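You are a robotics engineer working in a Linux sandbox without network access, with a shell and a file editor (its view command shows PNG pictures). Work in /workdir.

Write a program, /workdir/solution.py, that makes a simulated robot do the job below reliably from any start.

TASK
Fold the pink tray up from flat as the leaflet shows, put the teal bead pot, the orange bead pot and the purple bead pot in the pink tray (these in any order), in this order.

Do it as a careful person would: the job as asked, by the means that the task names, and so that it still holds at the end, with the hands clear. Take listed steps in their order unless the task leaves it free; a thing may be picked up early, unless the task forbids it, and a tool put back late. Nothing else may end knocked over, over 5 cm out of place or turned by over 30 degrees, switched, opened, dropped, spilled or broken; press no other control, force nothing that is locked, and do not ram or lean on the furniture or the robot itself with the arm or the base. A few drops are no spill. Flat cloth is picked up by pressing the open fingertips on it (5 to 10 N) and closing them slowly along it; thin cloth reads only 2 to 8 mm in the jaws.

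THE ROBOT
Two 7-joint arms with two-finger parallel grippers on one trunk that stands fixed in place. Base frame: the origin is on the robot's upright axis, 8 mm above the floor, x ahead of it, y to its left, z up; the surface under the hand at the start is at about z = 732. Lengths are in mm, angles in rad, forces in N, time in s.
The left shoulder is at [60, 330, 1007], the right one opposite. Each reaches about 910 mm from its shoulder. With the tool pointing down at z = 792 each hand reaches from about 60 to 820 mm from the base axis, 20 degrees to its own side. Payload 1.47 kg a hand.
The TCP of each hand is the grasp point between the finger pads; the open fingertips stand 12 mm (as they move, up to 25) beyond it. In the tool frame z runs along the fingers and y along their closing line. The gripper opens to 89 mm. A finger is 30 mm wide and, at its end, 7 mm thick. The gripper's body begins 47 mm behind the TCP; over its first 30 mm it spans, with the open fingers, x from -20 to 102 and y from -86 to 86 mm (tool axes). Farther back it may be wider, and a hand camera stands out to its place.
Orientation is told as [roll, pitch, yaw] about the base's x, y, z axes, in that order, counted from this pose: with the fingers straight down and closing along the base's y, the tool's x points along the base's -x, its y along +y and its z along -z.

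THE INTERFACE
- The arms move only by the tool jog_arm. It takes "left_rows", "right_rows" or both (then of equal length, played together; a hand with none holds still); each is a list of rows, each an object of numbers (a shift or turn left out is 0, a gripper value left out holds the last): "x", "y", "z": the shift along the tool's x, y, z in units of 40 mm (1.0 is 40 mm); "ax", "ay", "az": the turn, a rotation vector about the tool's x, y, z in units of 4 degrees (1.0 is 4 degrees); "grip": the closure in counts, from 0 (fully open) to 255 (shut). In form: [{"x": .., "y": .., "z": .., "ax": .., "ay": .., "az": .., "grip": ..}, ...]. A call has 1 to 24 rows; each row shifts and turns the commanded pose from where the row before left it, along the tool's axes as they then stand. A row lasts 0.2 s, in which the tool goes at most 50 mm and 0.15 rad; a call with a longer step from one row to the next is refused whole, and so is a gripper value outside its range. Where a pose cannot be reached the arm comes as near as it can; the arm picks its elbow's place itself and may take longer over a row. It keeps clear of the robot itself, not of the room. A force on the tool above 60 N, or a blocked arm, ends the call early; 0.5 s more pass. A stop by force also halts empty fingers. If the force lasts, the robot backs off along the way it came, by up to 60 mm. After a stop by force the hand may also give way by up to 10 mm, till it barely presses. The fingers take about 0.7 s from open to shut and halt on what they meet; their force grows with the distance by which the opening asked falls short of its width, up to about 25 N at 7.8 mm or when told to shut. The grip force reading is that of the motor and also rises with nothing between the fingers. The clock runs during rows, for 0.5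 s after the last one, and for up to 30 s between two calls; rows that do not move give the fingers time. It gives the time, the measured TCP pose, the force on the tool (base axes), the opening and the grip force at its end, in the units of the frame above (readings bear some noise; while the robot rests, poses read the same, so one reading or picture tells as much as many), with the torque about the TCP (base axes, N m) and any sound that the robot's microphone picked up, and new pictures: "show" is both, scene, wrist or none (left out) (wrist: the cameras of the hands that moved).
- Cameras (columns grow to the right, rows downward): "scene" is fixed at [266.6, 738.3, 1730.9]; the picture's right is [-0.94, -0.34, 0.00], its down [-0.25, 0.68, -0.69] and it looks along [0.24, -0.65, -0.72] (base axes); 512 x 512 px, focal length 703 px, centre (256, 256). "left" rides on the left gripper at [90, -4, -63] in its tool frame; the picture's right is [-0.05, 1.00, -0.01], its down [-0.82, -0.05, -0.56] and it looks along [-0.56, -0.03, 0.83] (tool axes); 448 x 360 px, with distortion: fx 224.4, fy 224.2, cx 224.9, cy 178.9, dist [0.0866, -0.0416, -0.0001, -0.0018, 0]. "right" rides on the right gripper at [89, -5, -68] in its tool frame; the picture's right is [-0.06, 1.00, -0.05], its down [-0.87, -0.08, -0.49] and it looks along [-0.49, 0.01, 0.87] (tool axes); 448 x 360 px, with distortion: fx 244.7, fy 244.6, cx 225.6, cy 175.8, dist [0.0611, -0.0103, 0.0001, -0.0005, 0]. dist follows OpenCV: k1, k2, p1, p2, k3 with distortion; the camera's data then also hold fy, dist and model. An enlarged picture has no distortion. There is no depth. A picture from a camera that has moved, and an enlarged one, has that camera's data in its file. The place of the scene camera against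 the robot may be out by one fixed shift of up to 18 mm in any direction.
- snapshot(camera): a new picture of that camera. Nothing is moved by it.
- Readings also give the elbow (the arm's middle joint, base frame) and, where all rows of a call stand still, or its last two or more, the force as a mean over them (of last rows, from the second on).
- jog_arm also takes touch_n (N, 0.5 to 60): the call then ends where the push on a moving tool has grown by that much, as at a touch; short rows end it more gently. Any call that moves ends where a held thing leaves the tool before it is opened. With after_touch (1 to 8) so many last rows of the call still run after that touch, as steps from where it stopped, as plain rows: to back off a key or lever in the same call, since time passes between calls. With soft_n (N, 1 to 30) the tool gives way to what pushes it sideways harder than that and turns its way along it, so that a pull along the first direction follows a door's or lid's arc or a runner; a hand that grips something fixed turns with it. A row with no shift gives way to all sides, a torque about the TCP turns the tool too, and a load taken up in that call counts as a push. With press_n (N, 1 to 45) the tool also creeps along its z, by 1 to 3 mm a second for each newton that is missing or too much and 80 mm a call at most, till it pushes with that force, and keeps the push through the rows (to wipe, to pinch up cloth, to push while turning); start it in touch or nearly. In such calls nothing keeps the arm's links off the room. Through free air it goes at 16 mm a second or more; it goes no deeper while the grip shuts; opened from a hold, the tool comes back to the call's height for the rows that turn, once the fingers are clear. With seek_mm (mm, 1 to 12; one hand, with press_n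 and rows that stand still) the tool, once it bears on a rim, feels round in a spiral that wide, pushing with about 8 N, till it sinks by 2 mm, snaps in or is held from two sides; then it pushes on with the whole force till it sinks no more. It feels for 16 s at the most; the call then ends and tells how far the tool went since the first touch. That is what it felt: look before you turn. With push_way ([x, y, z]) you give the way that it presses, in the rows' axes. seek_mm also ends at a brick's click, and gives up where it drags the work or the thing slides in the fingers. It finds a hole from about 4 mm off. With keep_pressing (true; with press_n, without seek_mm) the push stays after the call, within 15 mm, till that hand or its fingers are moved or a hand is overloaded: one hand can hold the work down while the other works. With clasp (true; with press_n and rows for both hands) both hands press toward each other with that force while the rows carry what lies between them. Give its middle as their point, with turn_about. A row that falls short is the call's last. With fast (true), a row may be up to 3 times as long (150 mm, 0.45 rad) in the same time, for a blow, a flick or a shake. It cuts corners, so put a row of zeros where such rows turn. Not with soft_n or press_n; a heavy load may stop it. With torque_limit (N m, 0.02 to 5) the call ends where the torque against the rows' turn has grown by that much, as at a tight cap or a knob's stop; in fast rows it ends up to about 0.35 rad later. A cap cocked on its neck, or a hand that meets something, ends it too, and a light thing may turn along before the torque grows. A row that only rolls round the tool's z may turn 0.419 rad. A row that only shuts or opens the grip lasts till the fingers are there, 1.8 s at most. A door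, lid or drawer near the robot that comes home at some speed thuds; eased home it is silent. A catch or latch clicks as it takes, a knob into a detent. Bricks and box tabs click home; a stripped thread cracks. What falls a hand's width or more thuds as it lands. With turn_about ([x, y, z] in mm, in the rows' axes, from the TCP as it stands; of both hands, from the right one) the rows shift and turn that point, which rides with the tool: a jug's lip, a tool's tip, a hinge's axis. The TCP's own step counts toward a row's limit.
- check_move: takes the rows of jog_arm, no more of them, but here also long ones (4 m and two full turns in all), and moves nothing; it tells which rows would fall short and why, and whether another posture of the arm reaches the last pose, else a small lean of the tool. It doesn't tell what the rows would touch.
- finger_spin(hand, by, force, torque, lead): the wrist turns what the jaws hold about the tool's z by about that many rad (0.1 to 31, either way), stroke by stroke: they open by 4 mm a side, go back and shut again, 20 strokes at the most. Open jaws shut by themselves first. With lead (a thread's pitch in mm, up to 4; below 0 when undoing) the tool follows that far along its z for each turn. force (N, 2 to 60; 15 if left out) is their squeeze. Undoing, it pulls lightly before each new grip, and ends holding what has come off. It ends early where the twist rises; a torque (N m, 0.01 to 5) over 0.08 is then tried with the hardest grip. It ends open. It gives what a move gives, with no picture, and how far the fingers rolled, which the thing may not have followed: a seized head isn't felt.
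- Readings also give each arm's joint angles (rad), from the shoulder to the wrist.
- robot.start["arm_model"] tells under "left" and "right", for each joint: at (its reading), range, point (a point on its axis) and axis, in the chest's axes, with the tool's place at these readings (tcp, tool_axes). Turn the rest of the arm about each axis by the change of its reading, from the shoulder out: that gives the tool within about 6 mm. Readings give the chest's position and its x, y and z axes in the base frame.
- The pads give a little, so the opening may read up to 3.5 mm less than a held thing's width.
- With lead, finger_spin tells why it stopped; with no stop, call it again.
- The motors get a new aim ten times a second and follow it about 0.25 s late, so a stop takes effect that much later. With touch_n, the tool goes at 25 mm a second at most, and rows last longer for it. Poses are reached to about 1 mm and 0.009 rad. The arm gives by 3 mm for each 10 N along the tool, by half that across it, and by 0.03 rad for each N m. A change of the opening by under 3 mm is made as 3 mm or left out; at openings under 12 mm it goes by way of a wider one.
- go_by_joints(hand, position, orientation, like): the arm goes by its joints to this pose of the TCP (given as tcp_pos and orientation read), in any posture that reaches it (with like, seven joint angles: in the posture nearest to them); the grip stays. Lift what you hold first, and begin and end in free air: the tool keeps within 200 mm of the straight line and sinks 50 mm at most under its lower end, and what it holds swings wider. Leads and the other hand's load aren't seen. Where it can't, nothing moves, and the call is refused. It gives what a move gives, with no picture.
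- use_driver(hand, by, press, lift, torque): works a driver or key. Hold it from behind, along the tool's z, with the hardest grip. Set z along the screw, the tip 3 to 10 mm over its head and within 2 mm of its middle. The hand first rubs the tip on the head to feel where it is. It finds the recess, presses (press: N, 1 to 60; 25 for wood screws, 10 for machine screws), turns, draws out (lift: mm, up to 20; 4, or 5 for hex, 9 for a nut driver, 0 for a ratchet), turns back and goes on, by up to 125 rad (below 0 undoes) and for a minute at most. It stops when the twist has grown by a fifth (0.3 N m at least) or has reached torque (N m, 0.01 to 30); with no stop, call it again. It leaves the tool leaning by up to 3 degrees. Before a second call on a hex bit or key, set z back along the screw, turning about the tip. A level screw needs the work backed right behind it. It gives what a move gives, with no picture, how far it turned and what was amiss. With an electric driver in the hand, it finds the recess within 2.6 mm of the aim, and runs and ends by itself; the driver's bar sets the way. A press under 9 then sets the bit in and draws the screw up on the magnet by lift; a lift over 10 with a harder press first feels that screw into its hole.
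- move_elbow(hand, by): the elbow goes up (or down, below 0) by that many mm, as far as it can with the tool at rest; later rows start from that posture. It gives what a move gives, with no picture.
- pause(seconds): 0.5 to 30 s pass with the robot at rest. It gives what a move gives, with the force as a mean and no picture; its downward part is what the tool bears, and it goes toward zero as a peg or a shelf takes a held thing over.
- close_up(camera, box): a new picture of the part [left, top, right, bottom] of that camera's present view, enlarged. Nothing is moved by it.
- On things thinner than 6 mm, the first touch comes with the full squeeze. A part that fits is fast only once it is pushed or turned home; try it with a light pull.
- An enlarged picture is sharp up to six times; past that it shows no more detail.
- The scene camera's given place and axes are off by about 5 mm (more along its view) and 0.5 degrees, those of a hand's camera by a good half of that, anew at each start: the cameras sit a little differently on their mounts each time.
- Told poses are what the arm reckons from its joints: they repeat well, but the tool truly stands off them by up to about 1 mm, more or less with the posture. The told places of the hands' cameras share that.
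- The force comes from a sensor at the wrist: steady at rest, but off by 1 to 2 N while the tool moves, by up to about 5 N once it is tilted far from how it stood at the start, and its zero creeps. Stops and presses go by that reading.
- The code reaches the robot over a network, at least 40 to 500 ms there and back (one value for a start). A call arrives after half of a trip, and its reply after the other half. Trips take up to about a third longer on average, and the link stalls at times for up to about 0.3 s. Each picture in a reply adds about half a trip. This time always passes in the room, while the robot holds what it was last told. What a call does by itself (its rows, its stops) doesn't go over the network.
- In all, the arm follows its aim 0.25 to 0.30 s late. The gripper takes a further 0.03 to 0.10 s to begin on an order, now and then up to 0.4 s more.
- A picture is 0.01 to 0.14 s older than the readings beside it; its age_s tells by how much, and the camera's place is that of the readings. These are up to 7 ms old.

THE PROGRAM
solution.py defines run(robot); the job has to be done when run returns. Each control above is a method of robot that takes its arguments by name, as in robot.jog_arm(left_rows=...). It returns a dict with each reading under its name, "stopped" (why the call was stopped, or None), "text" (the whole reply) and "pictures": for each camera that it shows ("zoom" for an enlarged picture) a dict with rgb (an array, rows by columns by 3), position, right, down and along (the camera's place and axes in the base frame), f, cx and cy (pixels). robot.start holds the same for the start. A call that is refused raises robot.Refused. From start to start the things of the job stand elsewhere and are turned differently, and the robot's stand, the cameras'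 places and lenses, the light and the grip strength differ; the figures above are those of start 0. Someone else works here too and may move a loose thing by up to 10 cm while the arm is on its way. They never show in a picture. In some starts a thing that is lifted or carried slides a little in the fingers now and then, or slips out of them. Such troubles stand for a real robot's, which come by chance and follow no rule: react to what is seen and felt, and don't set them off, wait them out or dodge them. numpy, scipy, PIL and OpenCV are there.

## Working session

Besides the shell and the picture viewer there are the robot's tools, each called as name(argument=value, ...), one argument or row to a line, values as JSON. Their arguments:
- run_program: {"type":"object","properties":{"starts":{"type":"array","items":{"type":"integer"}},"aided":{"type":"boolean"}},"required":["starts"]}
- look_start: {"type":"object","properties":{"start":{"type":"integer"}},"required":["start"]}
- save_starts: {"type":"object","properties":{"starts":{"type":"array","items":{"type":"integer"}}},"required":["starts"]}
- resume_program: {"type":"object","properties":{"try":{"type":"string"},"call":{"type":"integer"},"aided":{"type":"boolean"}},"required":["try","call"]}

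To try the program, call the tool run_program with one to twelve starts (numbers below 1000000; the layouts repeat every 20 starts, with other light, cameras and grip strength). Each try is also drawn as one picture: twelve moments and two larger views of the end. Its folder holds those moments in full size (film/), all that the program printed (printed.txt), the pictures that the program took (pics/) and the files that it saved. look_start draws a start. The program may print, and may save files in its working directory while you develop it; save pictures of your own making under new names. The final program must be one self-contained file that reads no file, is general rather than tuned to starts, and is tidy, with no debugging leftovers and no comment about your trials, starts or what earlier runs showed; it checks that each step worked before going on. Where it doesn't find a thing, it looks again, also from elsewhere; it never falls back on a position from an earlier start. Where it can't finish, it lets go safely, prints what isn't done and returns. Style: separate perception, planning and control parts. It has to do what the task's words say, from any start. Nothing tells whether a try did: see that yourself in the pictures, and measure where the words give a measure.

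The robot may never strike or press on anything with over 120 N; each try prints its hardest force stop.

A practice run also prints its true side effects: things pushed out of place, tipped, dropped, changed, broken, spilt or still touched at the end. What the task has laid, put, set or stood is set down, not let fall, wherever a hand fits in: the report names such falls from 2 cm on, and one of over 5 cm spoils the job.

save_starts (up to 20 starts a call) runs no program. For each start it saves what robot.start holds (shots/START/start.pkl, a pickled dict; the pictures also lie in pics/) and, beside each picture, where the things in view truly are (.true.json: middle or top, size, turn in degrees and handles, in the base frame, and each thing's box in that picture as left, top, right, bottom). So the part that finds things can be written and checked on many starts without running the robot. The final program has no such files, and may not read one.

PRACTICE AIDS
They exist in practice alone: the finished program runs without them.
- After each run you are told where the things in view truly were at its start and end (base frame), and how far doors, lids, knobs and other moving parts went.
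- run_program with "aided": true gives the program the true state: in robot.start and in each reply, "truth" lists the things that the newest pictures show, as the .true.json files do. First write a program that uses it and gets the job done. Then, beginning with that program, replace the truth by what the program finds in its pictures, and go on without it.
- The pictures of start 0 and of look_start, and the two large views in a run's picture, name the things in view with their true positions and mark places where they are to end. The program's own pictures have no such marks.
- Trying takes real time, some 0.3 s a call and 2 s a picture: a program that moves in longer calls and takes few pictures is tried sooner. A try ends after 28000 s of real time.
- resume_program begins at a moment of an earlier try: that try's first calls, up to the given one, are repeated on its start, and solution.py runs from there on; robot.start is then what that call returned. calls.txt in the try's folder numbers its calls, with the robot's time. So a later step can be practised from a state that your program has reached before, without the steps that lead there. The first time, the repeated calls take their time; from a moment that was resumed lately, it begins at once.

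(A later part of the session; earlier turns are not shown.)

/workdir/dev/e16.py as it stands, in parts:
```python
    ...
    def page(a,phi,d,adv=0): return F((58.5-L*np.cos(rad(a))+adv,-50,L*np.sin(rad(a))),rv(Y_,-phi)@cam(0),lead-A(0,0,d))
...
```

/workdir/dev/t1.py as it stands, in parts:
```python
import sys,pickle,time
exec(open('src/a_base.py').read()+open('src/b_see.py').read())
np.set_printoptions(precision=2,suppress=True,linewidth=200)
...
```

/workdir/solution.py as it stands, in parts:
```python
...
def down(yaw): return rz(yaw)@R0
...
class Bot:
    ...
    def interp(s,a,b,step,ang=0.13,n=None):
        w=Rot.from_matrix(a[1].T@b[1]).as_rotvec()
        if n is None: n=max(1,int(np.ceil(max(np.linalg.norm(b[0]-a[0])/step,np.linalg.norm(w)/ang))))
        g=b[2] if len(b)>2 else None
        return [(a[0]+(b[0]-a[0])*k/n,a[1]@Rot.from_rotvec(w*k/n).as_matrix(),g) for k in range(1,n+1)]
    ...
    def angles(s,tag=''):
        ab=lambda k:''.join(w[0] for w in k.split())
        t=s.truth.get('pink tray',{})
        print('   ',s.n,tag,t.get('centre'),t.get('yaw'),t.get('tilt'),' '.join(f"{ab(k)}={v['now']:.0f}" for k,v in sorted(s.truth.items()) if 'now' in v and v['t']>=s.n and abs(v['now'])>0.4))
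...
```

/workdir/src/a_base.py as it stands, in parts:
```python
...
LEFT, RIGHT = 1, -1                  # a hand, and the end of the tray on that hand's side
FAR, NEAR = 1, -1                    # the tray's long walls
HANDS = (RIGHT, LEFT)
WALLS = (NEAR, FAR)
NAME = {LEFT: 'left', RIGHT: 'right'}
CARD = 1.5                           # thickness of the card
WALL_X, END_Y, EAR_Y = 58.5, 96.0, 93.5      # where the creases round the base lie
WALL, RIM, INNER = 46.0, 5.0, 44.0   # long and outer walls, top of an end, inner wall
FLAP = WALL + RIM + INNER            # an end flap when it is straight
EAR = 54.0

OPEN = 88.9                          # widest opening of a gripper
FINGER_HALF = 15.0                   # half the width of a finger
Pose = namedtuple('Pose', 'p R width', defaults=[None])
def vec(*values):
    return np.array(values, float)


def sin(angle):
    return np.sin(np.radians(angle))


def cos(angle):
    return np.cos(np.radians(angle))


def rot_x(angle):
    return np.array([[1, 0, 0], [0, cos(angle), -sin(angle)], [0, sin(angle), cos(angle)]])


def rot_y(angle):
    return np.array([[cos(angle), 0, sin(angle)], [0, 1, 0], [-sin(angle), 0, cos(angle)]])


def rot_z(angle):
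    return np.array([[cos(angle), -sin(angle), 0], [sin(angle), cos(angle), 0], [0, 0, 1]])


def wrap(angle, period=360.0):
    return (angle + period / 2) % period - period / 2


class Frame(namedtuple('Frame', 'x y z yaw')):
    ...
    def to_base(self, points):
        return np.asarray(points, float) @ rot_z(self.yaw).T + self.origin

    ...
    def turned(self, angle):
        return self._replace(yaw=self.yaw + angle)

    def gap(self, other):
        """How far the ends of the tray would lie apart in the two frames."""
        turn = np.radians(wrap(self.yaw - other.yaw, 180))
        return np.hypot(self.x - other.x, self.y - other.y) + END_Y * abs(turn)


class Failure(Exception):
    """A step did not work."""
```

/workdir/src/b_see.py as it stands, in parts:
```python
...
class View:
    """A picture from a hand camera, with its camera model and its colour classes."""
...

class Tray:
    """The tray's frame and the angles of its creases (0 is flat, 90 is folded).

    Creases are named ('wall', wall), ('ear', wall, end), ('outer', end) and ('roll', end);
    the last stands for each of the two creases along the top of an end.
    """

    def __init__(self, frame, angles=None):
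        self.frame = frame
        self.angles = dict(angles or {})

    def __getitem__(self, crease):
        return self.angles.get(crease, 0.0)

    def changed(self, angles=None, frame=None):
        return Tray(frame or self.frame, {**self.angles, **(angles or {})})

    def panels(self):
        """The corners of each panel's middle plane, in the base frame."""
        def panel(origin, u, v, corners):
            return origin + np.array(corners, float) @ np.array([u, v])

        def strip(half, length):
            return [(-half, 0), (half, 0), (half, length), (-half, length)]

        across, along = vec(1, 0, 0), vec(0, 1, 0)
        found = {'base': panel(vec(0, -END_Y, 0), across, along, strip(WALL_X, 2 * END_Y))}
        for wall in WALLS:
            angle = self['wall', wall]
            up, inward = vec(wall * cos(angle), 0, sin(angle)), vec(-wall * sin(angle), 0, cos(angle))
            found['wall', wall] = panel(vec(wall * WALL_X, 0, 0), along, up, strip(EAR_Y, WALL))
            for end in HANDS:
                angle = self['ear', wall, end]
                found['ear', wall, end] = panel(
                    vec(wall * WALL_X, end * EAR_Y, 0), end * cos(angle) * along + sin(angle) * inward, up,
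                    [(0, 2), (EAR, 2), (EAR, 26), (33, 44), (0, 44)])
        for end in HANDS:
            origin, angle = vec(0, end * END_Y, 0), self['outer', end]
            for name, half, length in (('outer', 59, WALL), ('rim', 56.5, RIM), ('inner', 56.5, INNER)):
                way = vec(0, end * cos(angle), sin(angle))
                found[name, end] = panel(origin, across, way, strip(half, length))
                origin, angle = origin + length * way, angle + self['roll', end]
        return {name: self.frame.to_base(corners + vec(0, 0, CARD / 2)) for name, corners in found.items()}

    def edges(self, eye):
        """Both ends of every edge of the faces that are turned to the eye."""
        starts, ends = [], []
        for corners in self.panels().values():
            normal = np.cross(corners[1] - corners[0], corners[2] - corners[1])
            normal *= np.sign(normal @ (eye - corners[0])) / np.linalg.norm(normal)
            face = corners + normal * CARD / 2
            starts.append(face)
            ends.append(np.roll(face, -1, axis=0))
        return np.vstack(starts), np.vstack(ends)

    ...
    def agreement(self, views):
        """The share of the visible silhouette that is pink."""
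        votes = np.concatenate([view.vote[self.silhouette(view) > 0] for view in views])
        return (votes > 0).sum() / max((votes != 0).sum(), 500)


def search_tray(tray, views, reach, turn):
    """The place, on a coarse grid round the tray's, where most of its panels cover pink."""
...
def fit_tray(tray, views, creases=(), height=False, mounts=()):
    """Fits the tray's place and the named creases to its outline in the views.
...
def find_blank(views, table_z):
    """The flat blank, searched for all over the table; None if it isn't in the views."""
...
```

```bash
cd /workdir; python3 - <<'E'
s=open('src/b_see.py').read()
old=s[s.index('class Tray:'):s.index('    def edges(self, eye):')]
new='''class Tray:
    """The tray's frame and the angles of its creases (0 is flat, 90 is folded).

    Creases are named ('wall', wall), ('ear', wall, end), ('outer', end) and ('roll', end), which
    stands for each of the two along the top of an end. 'page' is how far the base is turned up
    while the far wall lies on the table.
    """

    def __init__(self, frame, angles=None):
        self.frame = frame
        self.angles = dict(angles or {})

    def __getitem__(self, crease):
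        return self.angles.get(crease, 0.0)

    def changed(self, angles=None, frame=None):
        return Tray(frame or self.frame, {**self.angles, **(angles or {})})

    def panels(self):
        """The corners of each panel's middle plane, in the base frame."""
        def panel(origin, u, v, corners):
            return origin + np.array(corners, float) @ np.array([u, v])

        def strip(root, tip, length):
            return [(-root, 0), (root, 0), (tip, length), (-tip, length)]

        across, along = vec(1, 0, 0), vec(0, 1, 0)
        found = {'base': panel(vec(0, -END_Y, 0), across, along, strip(WALL_X, WALL_X, 2 * END_Y))}
        for wall in WALLS:
            angle = self['wall', wall] + (self['page'] if wall == FAR else 0)
            up, inward = vec(wall * cos(angle), 0, sin(angle)), vec(-wall * sin(angle), 0, cos(angle))
            found['wall', wall] = panel(vec(wall * WALL_X, 0, 0), along, up, strip(EAR_Y, EAR_Y, WALL))
            for end in HANDS:
                angle = self['ear', wall, end]
                found['ear', wall, end] = panel(
                    vec(wall * WALL_X, end * EAR_Y, 0), end * cos(angle) * along + sin(angle) * inward, up, EAR)
        for end in HANDS:
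            origin, angle = vec(0, end * END_Y, 0), self['outer', end]
            for name, shape in (('outer', (59, 59, WALL)), ('rim', (56, 56, RIM)), ('inner', (56, 53.5, INNER))):
                way = vec(0, end * cos(angle), sin(angle))
                found[name, end] = panel(origin, across, way, strip(*shape))
                origin, angle = origin + shape[2] * way, angle + self['roll', end]
        spine = vec(WALL_X, 0, 0)
        return {name: self.frame.to_base((corners - spine) @ rot_y(self['page']).T + spine + vec(0, 0, CARD / 2))
                for name, corners in found.items()}

'''
s=s.replace(old,new)
s+='''
def track_tray(tray, views, creases=()):
    """The tray as the views show it, starting from how it stood last; None if it isn't there."""
    found = fit_tray(tray, views, creases)
    if found.agreement(views) < 0.96 or found.frame.gap(tray.frame) > 10:
        searched = fit_tray(search_tray(tray, views, 120, 45), views, creases)
        if searched.agreement(views) > found.agreement(views) + 0.005:
            found = searched
    return found if found.agreement(views) > 0.8 else None

'''
open('src/b_see.py','w').write(s)
s=open('src/a_base.py').read()
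s=s.replace("EAR = 54.0\n","EAR = [(0, 1.5), (48, 1.5), (54, 6), (54, 29), (30, 42.5), (0, 44.5)]     # an ear's outline\n")
open('src/a_base.py','w').write(s)
E
cat > src/d_plan.py <<'E'

# ======================================================================================
# Planning: poses and paths of the hands
# ======================================================================================

def upright(heading):
    """The tool's axes with the fingers straight down and the camera standing out toward heading."""
    return rot_z(heading) @ rot_x(180)


def fingertips(width=0.0):
    """The point between the fingertips, in the tool's axes."""
    return vec(0, 0, np.interp(width, [0, 18.6, 44, 68, OPEN], [24.7, 25.3, 23.9, 19.7, 12.5]))


def place(frame, point, axes, width=None, tool_point=None):
    """The pose that puts a point of the tool, by default the fingertips, on a point of the frame."""
    axes = rot_z(frame.yaw) @ axes
    tool_point = fingertips(width or 0) if tool_point is None else tool_point
    return Pose(frame.to_base(point) - axes @ tool_point, axes, width)


def raised(pose, by):
    return pose._replace(p=pose.p + vec(0, 0, by))


def backed(pose, by):
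    return pose._replace(p=pose.p - by * pose.R[:, 2])


class Segment:
    """A straight move of a hand, in which its camera never swings past its own shoulder."""

    def __init__(self, hand, start, end):
        self.start, self.end = start, end
        self.headings = [wrap(np.degrees(np.arctan2(pose.R[1, 0], pose.R[0, 0])) + 35 * hand) - 35 * hand
                         for pose in (start, end)]
        self.lean, last_lean = (pose.R @ upright(heading).T for pose, heading in zip((start, end), self.headings))
        self.turn = Rotation.from_matrix(last_lean @ self.lean.T).as_rotvec()

    def rows_needed(self, step):
        turn = abs(self.headings[1] - self.headings[0]) + np.degrees(np.linalg.norm(self.turn))
        return int(np.ceil(max(np.linalg.norm(self.end.p - self.start.p) / step, turn / 7.5, 1)))

    def at(self, share):
        heading = self.headings[0] + share * (self.headings[1] - self.headings[0])
        axes = Rotation.from_rotvec(share * self.turn).as_matrix() @ self.lean @ upright(heading)
        return Pose(self.start.p + share * (self.end.p - self.start.p), axes, self.end.width)


HOME = {RIGHT: Pose(vec(450, -230, 1120), upright(-90), OPEN), LEFT: Pose(vec(470, 300, 1120), upright(90), OPEN)}
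HOME_POSTURE = [0.15, -0.2, 0.0, 1.85, 0.0, 1.5, 1.7]        # elbow up, wrist unwound


def survey_poses(frame, swing):
    """Both cameras over the blank; swing turns them from outward (90) to inward."""
    return {hand: Pose(vec(min(frame.x - 40, 520), frame.y + 170 * hand, frame.z + 230), upright(swing * hand), OPEN)
            for hand in HANDS}


def lookout(frame, hand, height=170):
    """Where a hand waits over its end of the tray, with the whole tray in view."""
    return place(frame, (0, 140 * hand, height), upright(90 * hand), OPEN)


def notch_pose(frame, hand, diagonal, height, slack=0.0):
    """Shut fingers in the notch between an ear and the end flap, on the blank's diagonal (1 or -1)."""
    point = (hand * diagonal * (63 + slack), hand * (149 + slack), height)
    return place(frame, point, rot_x(6 * hand) @ upright(-90 * hand), 0, fingertips() + vec(FINGER_HALF, 0, 0))


class Peel:
    """The right hand walks its fingers under the near edge and turns the blank up like a page.

    The left hand meanwhile pins the far wall, whose crease is the page's spine.
    """
    Y, WIDTH, SPAN = -50.0, 50.0, 2 * WALL_X + WALL
    FIRST, SECOND = vec(FINGER_HALF, -27, 23), vec(FINGER_HALF, 27, 23)      # leading corners of the fingers

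    def __init__(self, frame):
        self.frame = frame

    def pin(self, height):
        return place(self.frame, (80, self.Y, height), rot_y(15) @ upright(90), 0)

    def first(self, lift, advance, roll=0.0, skew=0.0):
        point = (WALL_X - self.SPAN + advance, self.Y + 27, lift)
        return place(self.frame, point, rot_z(skew) @ rot_x(roll) @ upright(0), self.WIDTH, self.FIRST)

    def second(self, lift, advance, roll, skew, lean, depth=5):
        point = (WALL_X - np.sqrt(self.SPAN ** 2 - lift ** 2) + advance, self.Y - 27, lift)
        axes = rot_y(-lean) @ rot_z(skew) @ rot_x(roll) @ upright(0)
        return place(self.frame, point, axes, self.WIDTH, self.SECOND - vec(0, 0, depth))

    def butt(self):
        """The first finger comes against the card's edge."""
        return [self.first(-0.7, advance, -0.5, -2.5) for advance in (-4, 3.5)]

    def walk(self):
        """The first finger drags the edge up, and the second slips under it."""
        drag = [(0.3, 4, 0.5, -2.5), (2, 4.5, 2, -2.5), (4, 5, 4, -2.5), (6, 5, 6, -2.5), (8, 5, 7, -2.5),
                (8, 5, 7, 0), (8, 5, 7, 2.5)]
        scoop = [(12, 8, 7, 2.5, 7), (17, 8, 6, 2.5, 14), (22, 8, 4, 2.5, 21), (27, 8, 2, 2.5, 28),
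                 (34, 8, 0, 2.5, 35), (42, 8, 0, 0, 35)]
        return [self.first(*step) for step in drag] + [self.second(*step) for step in scoop]

    def turn(self):
        """Up, back down, and out from under the edge."""
        steps = [(25, 6, 42, 8), (35, 6, 45, 14), (48, 6, 42, 18), (58, 6, 42, 18), (70, 6, 42, 18),
                 (55, 6, 42, 18), (35, 6, 42, 14), (28, -25, 35, 14)]
        return [self.second(self.SPAN * sin(angle), advance, 0, 0, lean, depth) for angle, advance, lean, depth in steps]


class WallGrip:
    """A hand's grip on its long wall: the left hand has the far wall, the right hand the near one."""
    Y, DEPTH = 55.0, 24.0

    def __init__(self, frame, hand, creasing):
        self.frame, self.hand = frame, hand
        self.axes = rot_x(-22 * hand) @ upright(90) if creasing else rot_x(-6 * hand) @ upright(90 * hand)

    def at(self, angle, depth=DEPTH, width=None, page=0.0):
        """The fingertips that far from the crease, on a wall at that angle to the table."""
        swing = 2 * WALL_X * vec(1 - cos(page), 0, sin(page))
        crease = vec(self.hand * WALL_X, self.hand * self.Y, CARD / 2) + swing
        axes = rot_y(self.hand * (90 - angle)) @ self.axes
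        return place(self.frame, crease, axes, width, fingertips() + vec(0, 0, depth))

    def approach(self, angle, steepness, width, page=0.0):
        """Onto the wall's top edge and on to the grip, with the hand no flatter than steepness."""
        grip = self.at(max(angle, steepness), width=width, page=page)
        on_edge = self.at(angle, WALL, page=page)
        on_edge = grip._replace(p=on_edge.p + (on_edge.R - grip.R) @ fingertips())
        return [backed(on_edge, 45), on_edge, grip]

    def swing(self, start, end):
        return [self.at(angle) for angle in np.linspace(start, end, int(abs(end - start) / 7) + 2)]

    def tipped(self, angle, pitch):
        """The grip with the tray tipped up about the crease at this hand's end."""
        pose, pivot = self.at(angle), self.frame.to_base((0, self.hand * END_Y, 0))
        turn = rot_z(self.frame.yaw) @ rot_x(-self.hand * pitch) @ rot_z(-self.frame.yaw)
        return Pose(pivot + turn @ (pose.p - pivot), turn @ pose.R)


def ear_path(tray, wall, end, sweep):
    """Shut fingers come down outside an ear and push it round by sweep."""
    crease = vec(wall * (WALL_X + 38 * cos(tray['wall', wall])), end * EAR_Y, 27)
    first = max(tray['ear', wall, end], 0)
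    path = []
    for angle in [first - 20, *np.linspace(first, sweep, 16)]:
        along, outward = vec(-wall * sin(angle), end * cos(angle), 0), vec(wall * cos(angle), end * sin(angle), 0)
        standoff = np.abs(outward) @ vec(11, FINGER_HALF, 0) + CARD / 2
        path.append(place(tray.frame, crease + 28 * along + standoff * outward, rot_x(-10 * end) @ upright(90 * end), 0))
    return path


class EndFold:
    """The moves that fold an end. They are laid out in a section whose x points into the tray."""
    STRADDLE = 40.0

    def __init__(self, frame, end):
        self.section, self.end = frame.turned(-90 * end), end

    def _scoop(self, x, z, lean, depth=0.0):
        return place(self.section, (x, 0, z), rot_y(-lean) @ upright(0), 50, vec(FINGER_HALF, 0, 23 - depth))

    def reach_under(self):
        """Under the flap's tip while the tray is tipped up."""
        return [self._scoop(x, z, 33) for x, z in ((-208, 100), (-205, 42), (-190, 36), (-176, 36), (-166, 42))]

    def stand_up(self, top):
        """Carries the flap's tip up to the angle top, and comes away again."""
        steps = [(40, 7, 30, 12), (55, 7, 30, 18), (65, 7, 25, 22), (78, 7, 12, 25), (top, 7, 0, 25),
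                 (65, 7, 25, 22), (45, 7, 30, 14), (45, -25, 30, 14)]
        return [self._scoop(advance - END_Y - FLAP * cos(angle), FLAP * sin(angle), lean, depth)
                for angle, advance, lean, depth in steps]

    def _inner_finger(self, x, z, width):
        return place(self.section, (x - width / 2, 0, z), upright(90 * self.end), width)

    @staticmethod
    def _on_inner_wall(angle, distance):
        """A point on the inner wall's underside, with the outer wall upright."""
        def way(angle):
            return vec(-cos(angle), sin(angle))
        return (vec(-END_Y, WALL + CARD / 2) + RIM * way(45 + angle / 2) + distance * way(angle)
                + CARD / 2 * way(angle - 90))

    def roll(self, rest):
        """One finger takes the flap from its angle of rest over the ears; the other backs the outer wall."""
        x, z = -END_Y - FLAP * cos(rest), FLAP * sin(rest)
        path = [self._inner_finger(x - 24, z + 45, 24), self._inner_finger(x - 24, z - 16, 24)]
        for angle in np.linspace(rest, 90, 4):
            path.append(self._inner_finger(-END_Y - 8 - 82 * cos(angle) + 0.15 * (90 - angle), 82 * sin(angle),
                                           self.STRADDLE))
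        for angle in range(105, 181, 15):
            x, z = self._on_inner_wall(angle, 36)
            path.append(self._inner_finger(x - 4.4, z, self.STRADDLE))
        for angle in (195, 210, 220, 230, 240, 250, 260):
            x, z = self._on_inner_wall(angle, np.interp(angle, (180, 250), (31, 35)))
            path.append(self._inner_finger(x, z, x + END_Y + (8 if angle < 200 else 2)))
        return path

    def astride(self, inset, height, width):
        """The fingers on both sides of the end, their middle inset from its crease."""
        return place(self.section, (inset - END_Y, 0, height), upright(90 * self.end), width, fingertips())


def ear_clamp(frame, end, height, width):
    """The fingertips on the top edges of the two folded ears of an end."""
    return place(frame, (0, end * END_Y, height), upright(90 * end), width)

E
cat > src/f_arms.py <<'E'

# ======================================================================================
# Control
# ======================================================================================

class Arms:
    """Moves the hands along poses in the base frame and keeps the newest readings."""

    def __init__(self, robot):
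        self.robot = robot
        self.reading = robot.start
        self.aim = {hand: self.pose(hand) for hand in HANDS}
        self.mounts = {hand: np.zeros(6) for hand in HANDS}

    def pose(self, hand):
        axes = Rotation.from_euler('xyz', self.reading[NAME[hand] + '_orientation']).as_matrix() @ upright(180)
        return Pose(vec(*self.reading[NAME[hand] + '_tcp_pos']), axes)

    def width(self, hand):
        return self.reading[NAME[hand] + '_grip_width']

    def view(self, hand):
        return View(self.robot.snapshot(camera=NAME[hand])['pictures'][NAME[hand]], self.mounts[hand])

    def _rows(self, hand, poses):
        rows, last = [], self.aim[hand]
        for pose in poses:
            shift = last.R.T @ (pose.p - last.p) / 40
            turn = np.degrees(Rotation.from_matrix(last.R.T @ pose.R).as_rotvec()) / 4
            row = dict(zip(('x', 'y', 'z', 'ax', 'ay', 'az'), np.r_[shift, turn].tolist()))
            if pose.width is not None:
                row['grip'] = int(round(255 * (1 - pose.width / OPEN)))
            rows.append(row)
            last = pose
        return rows

    def _play(self, steps, **options):
        """Sends one row for each pose, and tells why the arms stopped, if they did."""
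        interruptions = 0
        while any(steps.values()):
            rows = {NAME[hand] + '_rows': self._rows(hand, poses[:24]) for hand, poses in steps.items()}
            self.reading = self.robot.jog_arm(**rows, **options)
            stop = self.reading['stopped']
            for hand, poses in steps.items():
                self.aim[hand] = self.pose(hand) if stop else poses[:24][-1]
            if not stop:
                steps = {hand: poses[24:] for hand, poses in steps.items()}
            elif 'left the tool' in stop and interruptions < 12:     # card that springs off a finger reads so
                interruptions += 1
                row = int(re.search(r'row (\d+)', stop).group(1)) if 'row ' in stop else 24
                row = min(row, *map(len, steps.values()))
                steps = self._steps({hand: poses[row - 1:] for hand, poses in steps.items()}, 40)
            else:
                return stop
        return None

    def _steps(self, paths, step):
        steps, last = {hand: [] for hand in paths}, dict(self.aim)
        for goals in zip(*paths.values()):
            segments = {hand: Segment(hand, last[hand], goal) for hand, goal in zip(paths, goals)}
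            count = max(segment.rows_needed(step) for segment in segments.values())
            for hand, segment in segments.items():
                steps[hand] += [segment.at((index + 1) / count) for index in range(count)]
                last[hand] = segment.end
        return steps

    def move(self, paths, step=35.0, tolerance=9.0):
        """Goes through the poses of each hand's path together, at most step in a row."""
        stop = self._play(self._steps(paths, step))
        if stop:
            raise Failure(f'a move {stop}')
        for hand in paths:
            if np.linalg.norm(self.pose(hand).p - self.aim[hand].p) > tolerance:
                self.aim[hand] = self.pose(hand)
                raise Failure(f'the {NAME[hand]} hand fell short of its goal')

    def travel(self, goals, floor=0.0):
        """From free air to the goals, crossing no lower than the height floor."""
        paths = {}
        for hand, goal in goals.items():
            start = self.aim[hand] = self.pose(hand)
            near = np.linalg.norm((goal.p - start.p)[:2]) < 15 and np.allclose(goal.R, start.R, atol=0.2)
            top = max(start.p[2], goal.p[2], 0 if near else floor)
            paths[hand] = [raised(start, top - start.p[2]), raised(goal, top - goal.p[2]), goal]
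        self.move(paths)
        for hand in goals:
            self.aim[hand] = self.pose(hand)

    def grip(self, hand, width):
        self._play({hand: [self.aim[hand]._replace(width=width)]})
        return self.width(hand)

    def touch(self, hand, depth, force=3.0):
        """Lowers the hand till it meets something, and gives its pose there."""
        steps = self._steps({hand: [raised(self.aim[hand], -depth)._replace(width=None)]}, 2)
        if not self._play(steps, touch_n=force):
            raise Failure(f'the {NAME[hand]} hand felt nothing under it')
        return self.pose(hand)

    def press(self, hand, force):
        """Leaves the hand pressing down."""
        pose = self.aim[hand]._replace(width=None)
        self._play({hand: [pose] * 6}, press_n=force, keep_pressing=True, push_way=(-pose.R[2]).tolist())

    def ease_off(self, hand):
        """Lifts a pressing hand off its work."""
        self.aim[hand] = self.pose(hand)
        self._play(self._steps({hand: [raised(self.aim[hand], 24)]}, 4))
        self.aim[hand] = self.pose(hand)

    def go_home(self):
        """Lifts both hands over everything on the table and takes them home, elbows up."""
        for hand in HANDS:
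            start = self.aim[hand] = self.pose(hand)
            self._play(self._steps({hand: [raised(start, HOME[hand].p[2] - start.p[2])._replace(width=OPEN)]}, 35))
        for hand in HANDS:
            orientation = Rotation.from_matrix(HOME[hand].R @ upright(180).T).as_euler('xyz')
            self.reading = self.robot.go_by_joints(hand=NAME[hand], position=HOME[hand].p.tolist(),
                                                   orientation=orientation.tolist(), like=HOME_POSTURE)
            self.aim[hand] = self.pose(hand)

E
cat > dev/s1.py <<'E'
import pickle
def run(robot):
    arms=Arms(robot); log=[]; truth={}
    def view(h,tag):
        r=robot.snapshot(camera=NAME[h]); p=r['pictures'][NAME[h]]; log.append((tag,h,p))
        for t in r['truth']:
            truth.setdefault(tag,{})[(t['name'],tuple(t.get('centre',t.get('top'))))]=t
        return View(p,arms.mounts[h])
    arms.go_home()
    tray=find_blank([view(h,'home') for h in HANDS],735.); print(np.round(tray.frame,1))
    for sw in (90,0,-80):
        arms.travel(survey_poses(tray.frame,sw)); [view(h,'survey') for h in HANDS]
    b=[t for T in truth.values() for t in T.values() if t['name']=='pot board'][0]['centre']
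    for d in ((0,40,200),(0,-10,130)):
        arms.travel({RIGHT:Pose(vec(*b)+d,upright(90),OPEN)}); view(RIGHT,'board')
    pickle.dump((log,{k:list(v.values()) for k,v in truth.items()}),open('log.pkl','wb'))
    print(' '*2500)
E
cat src/*.py dev/s1.py > solution.py; python3 -c "import solution"
```

```text
(no output)
```

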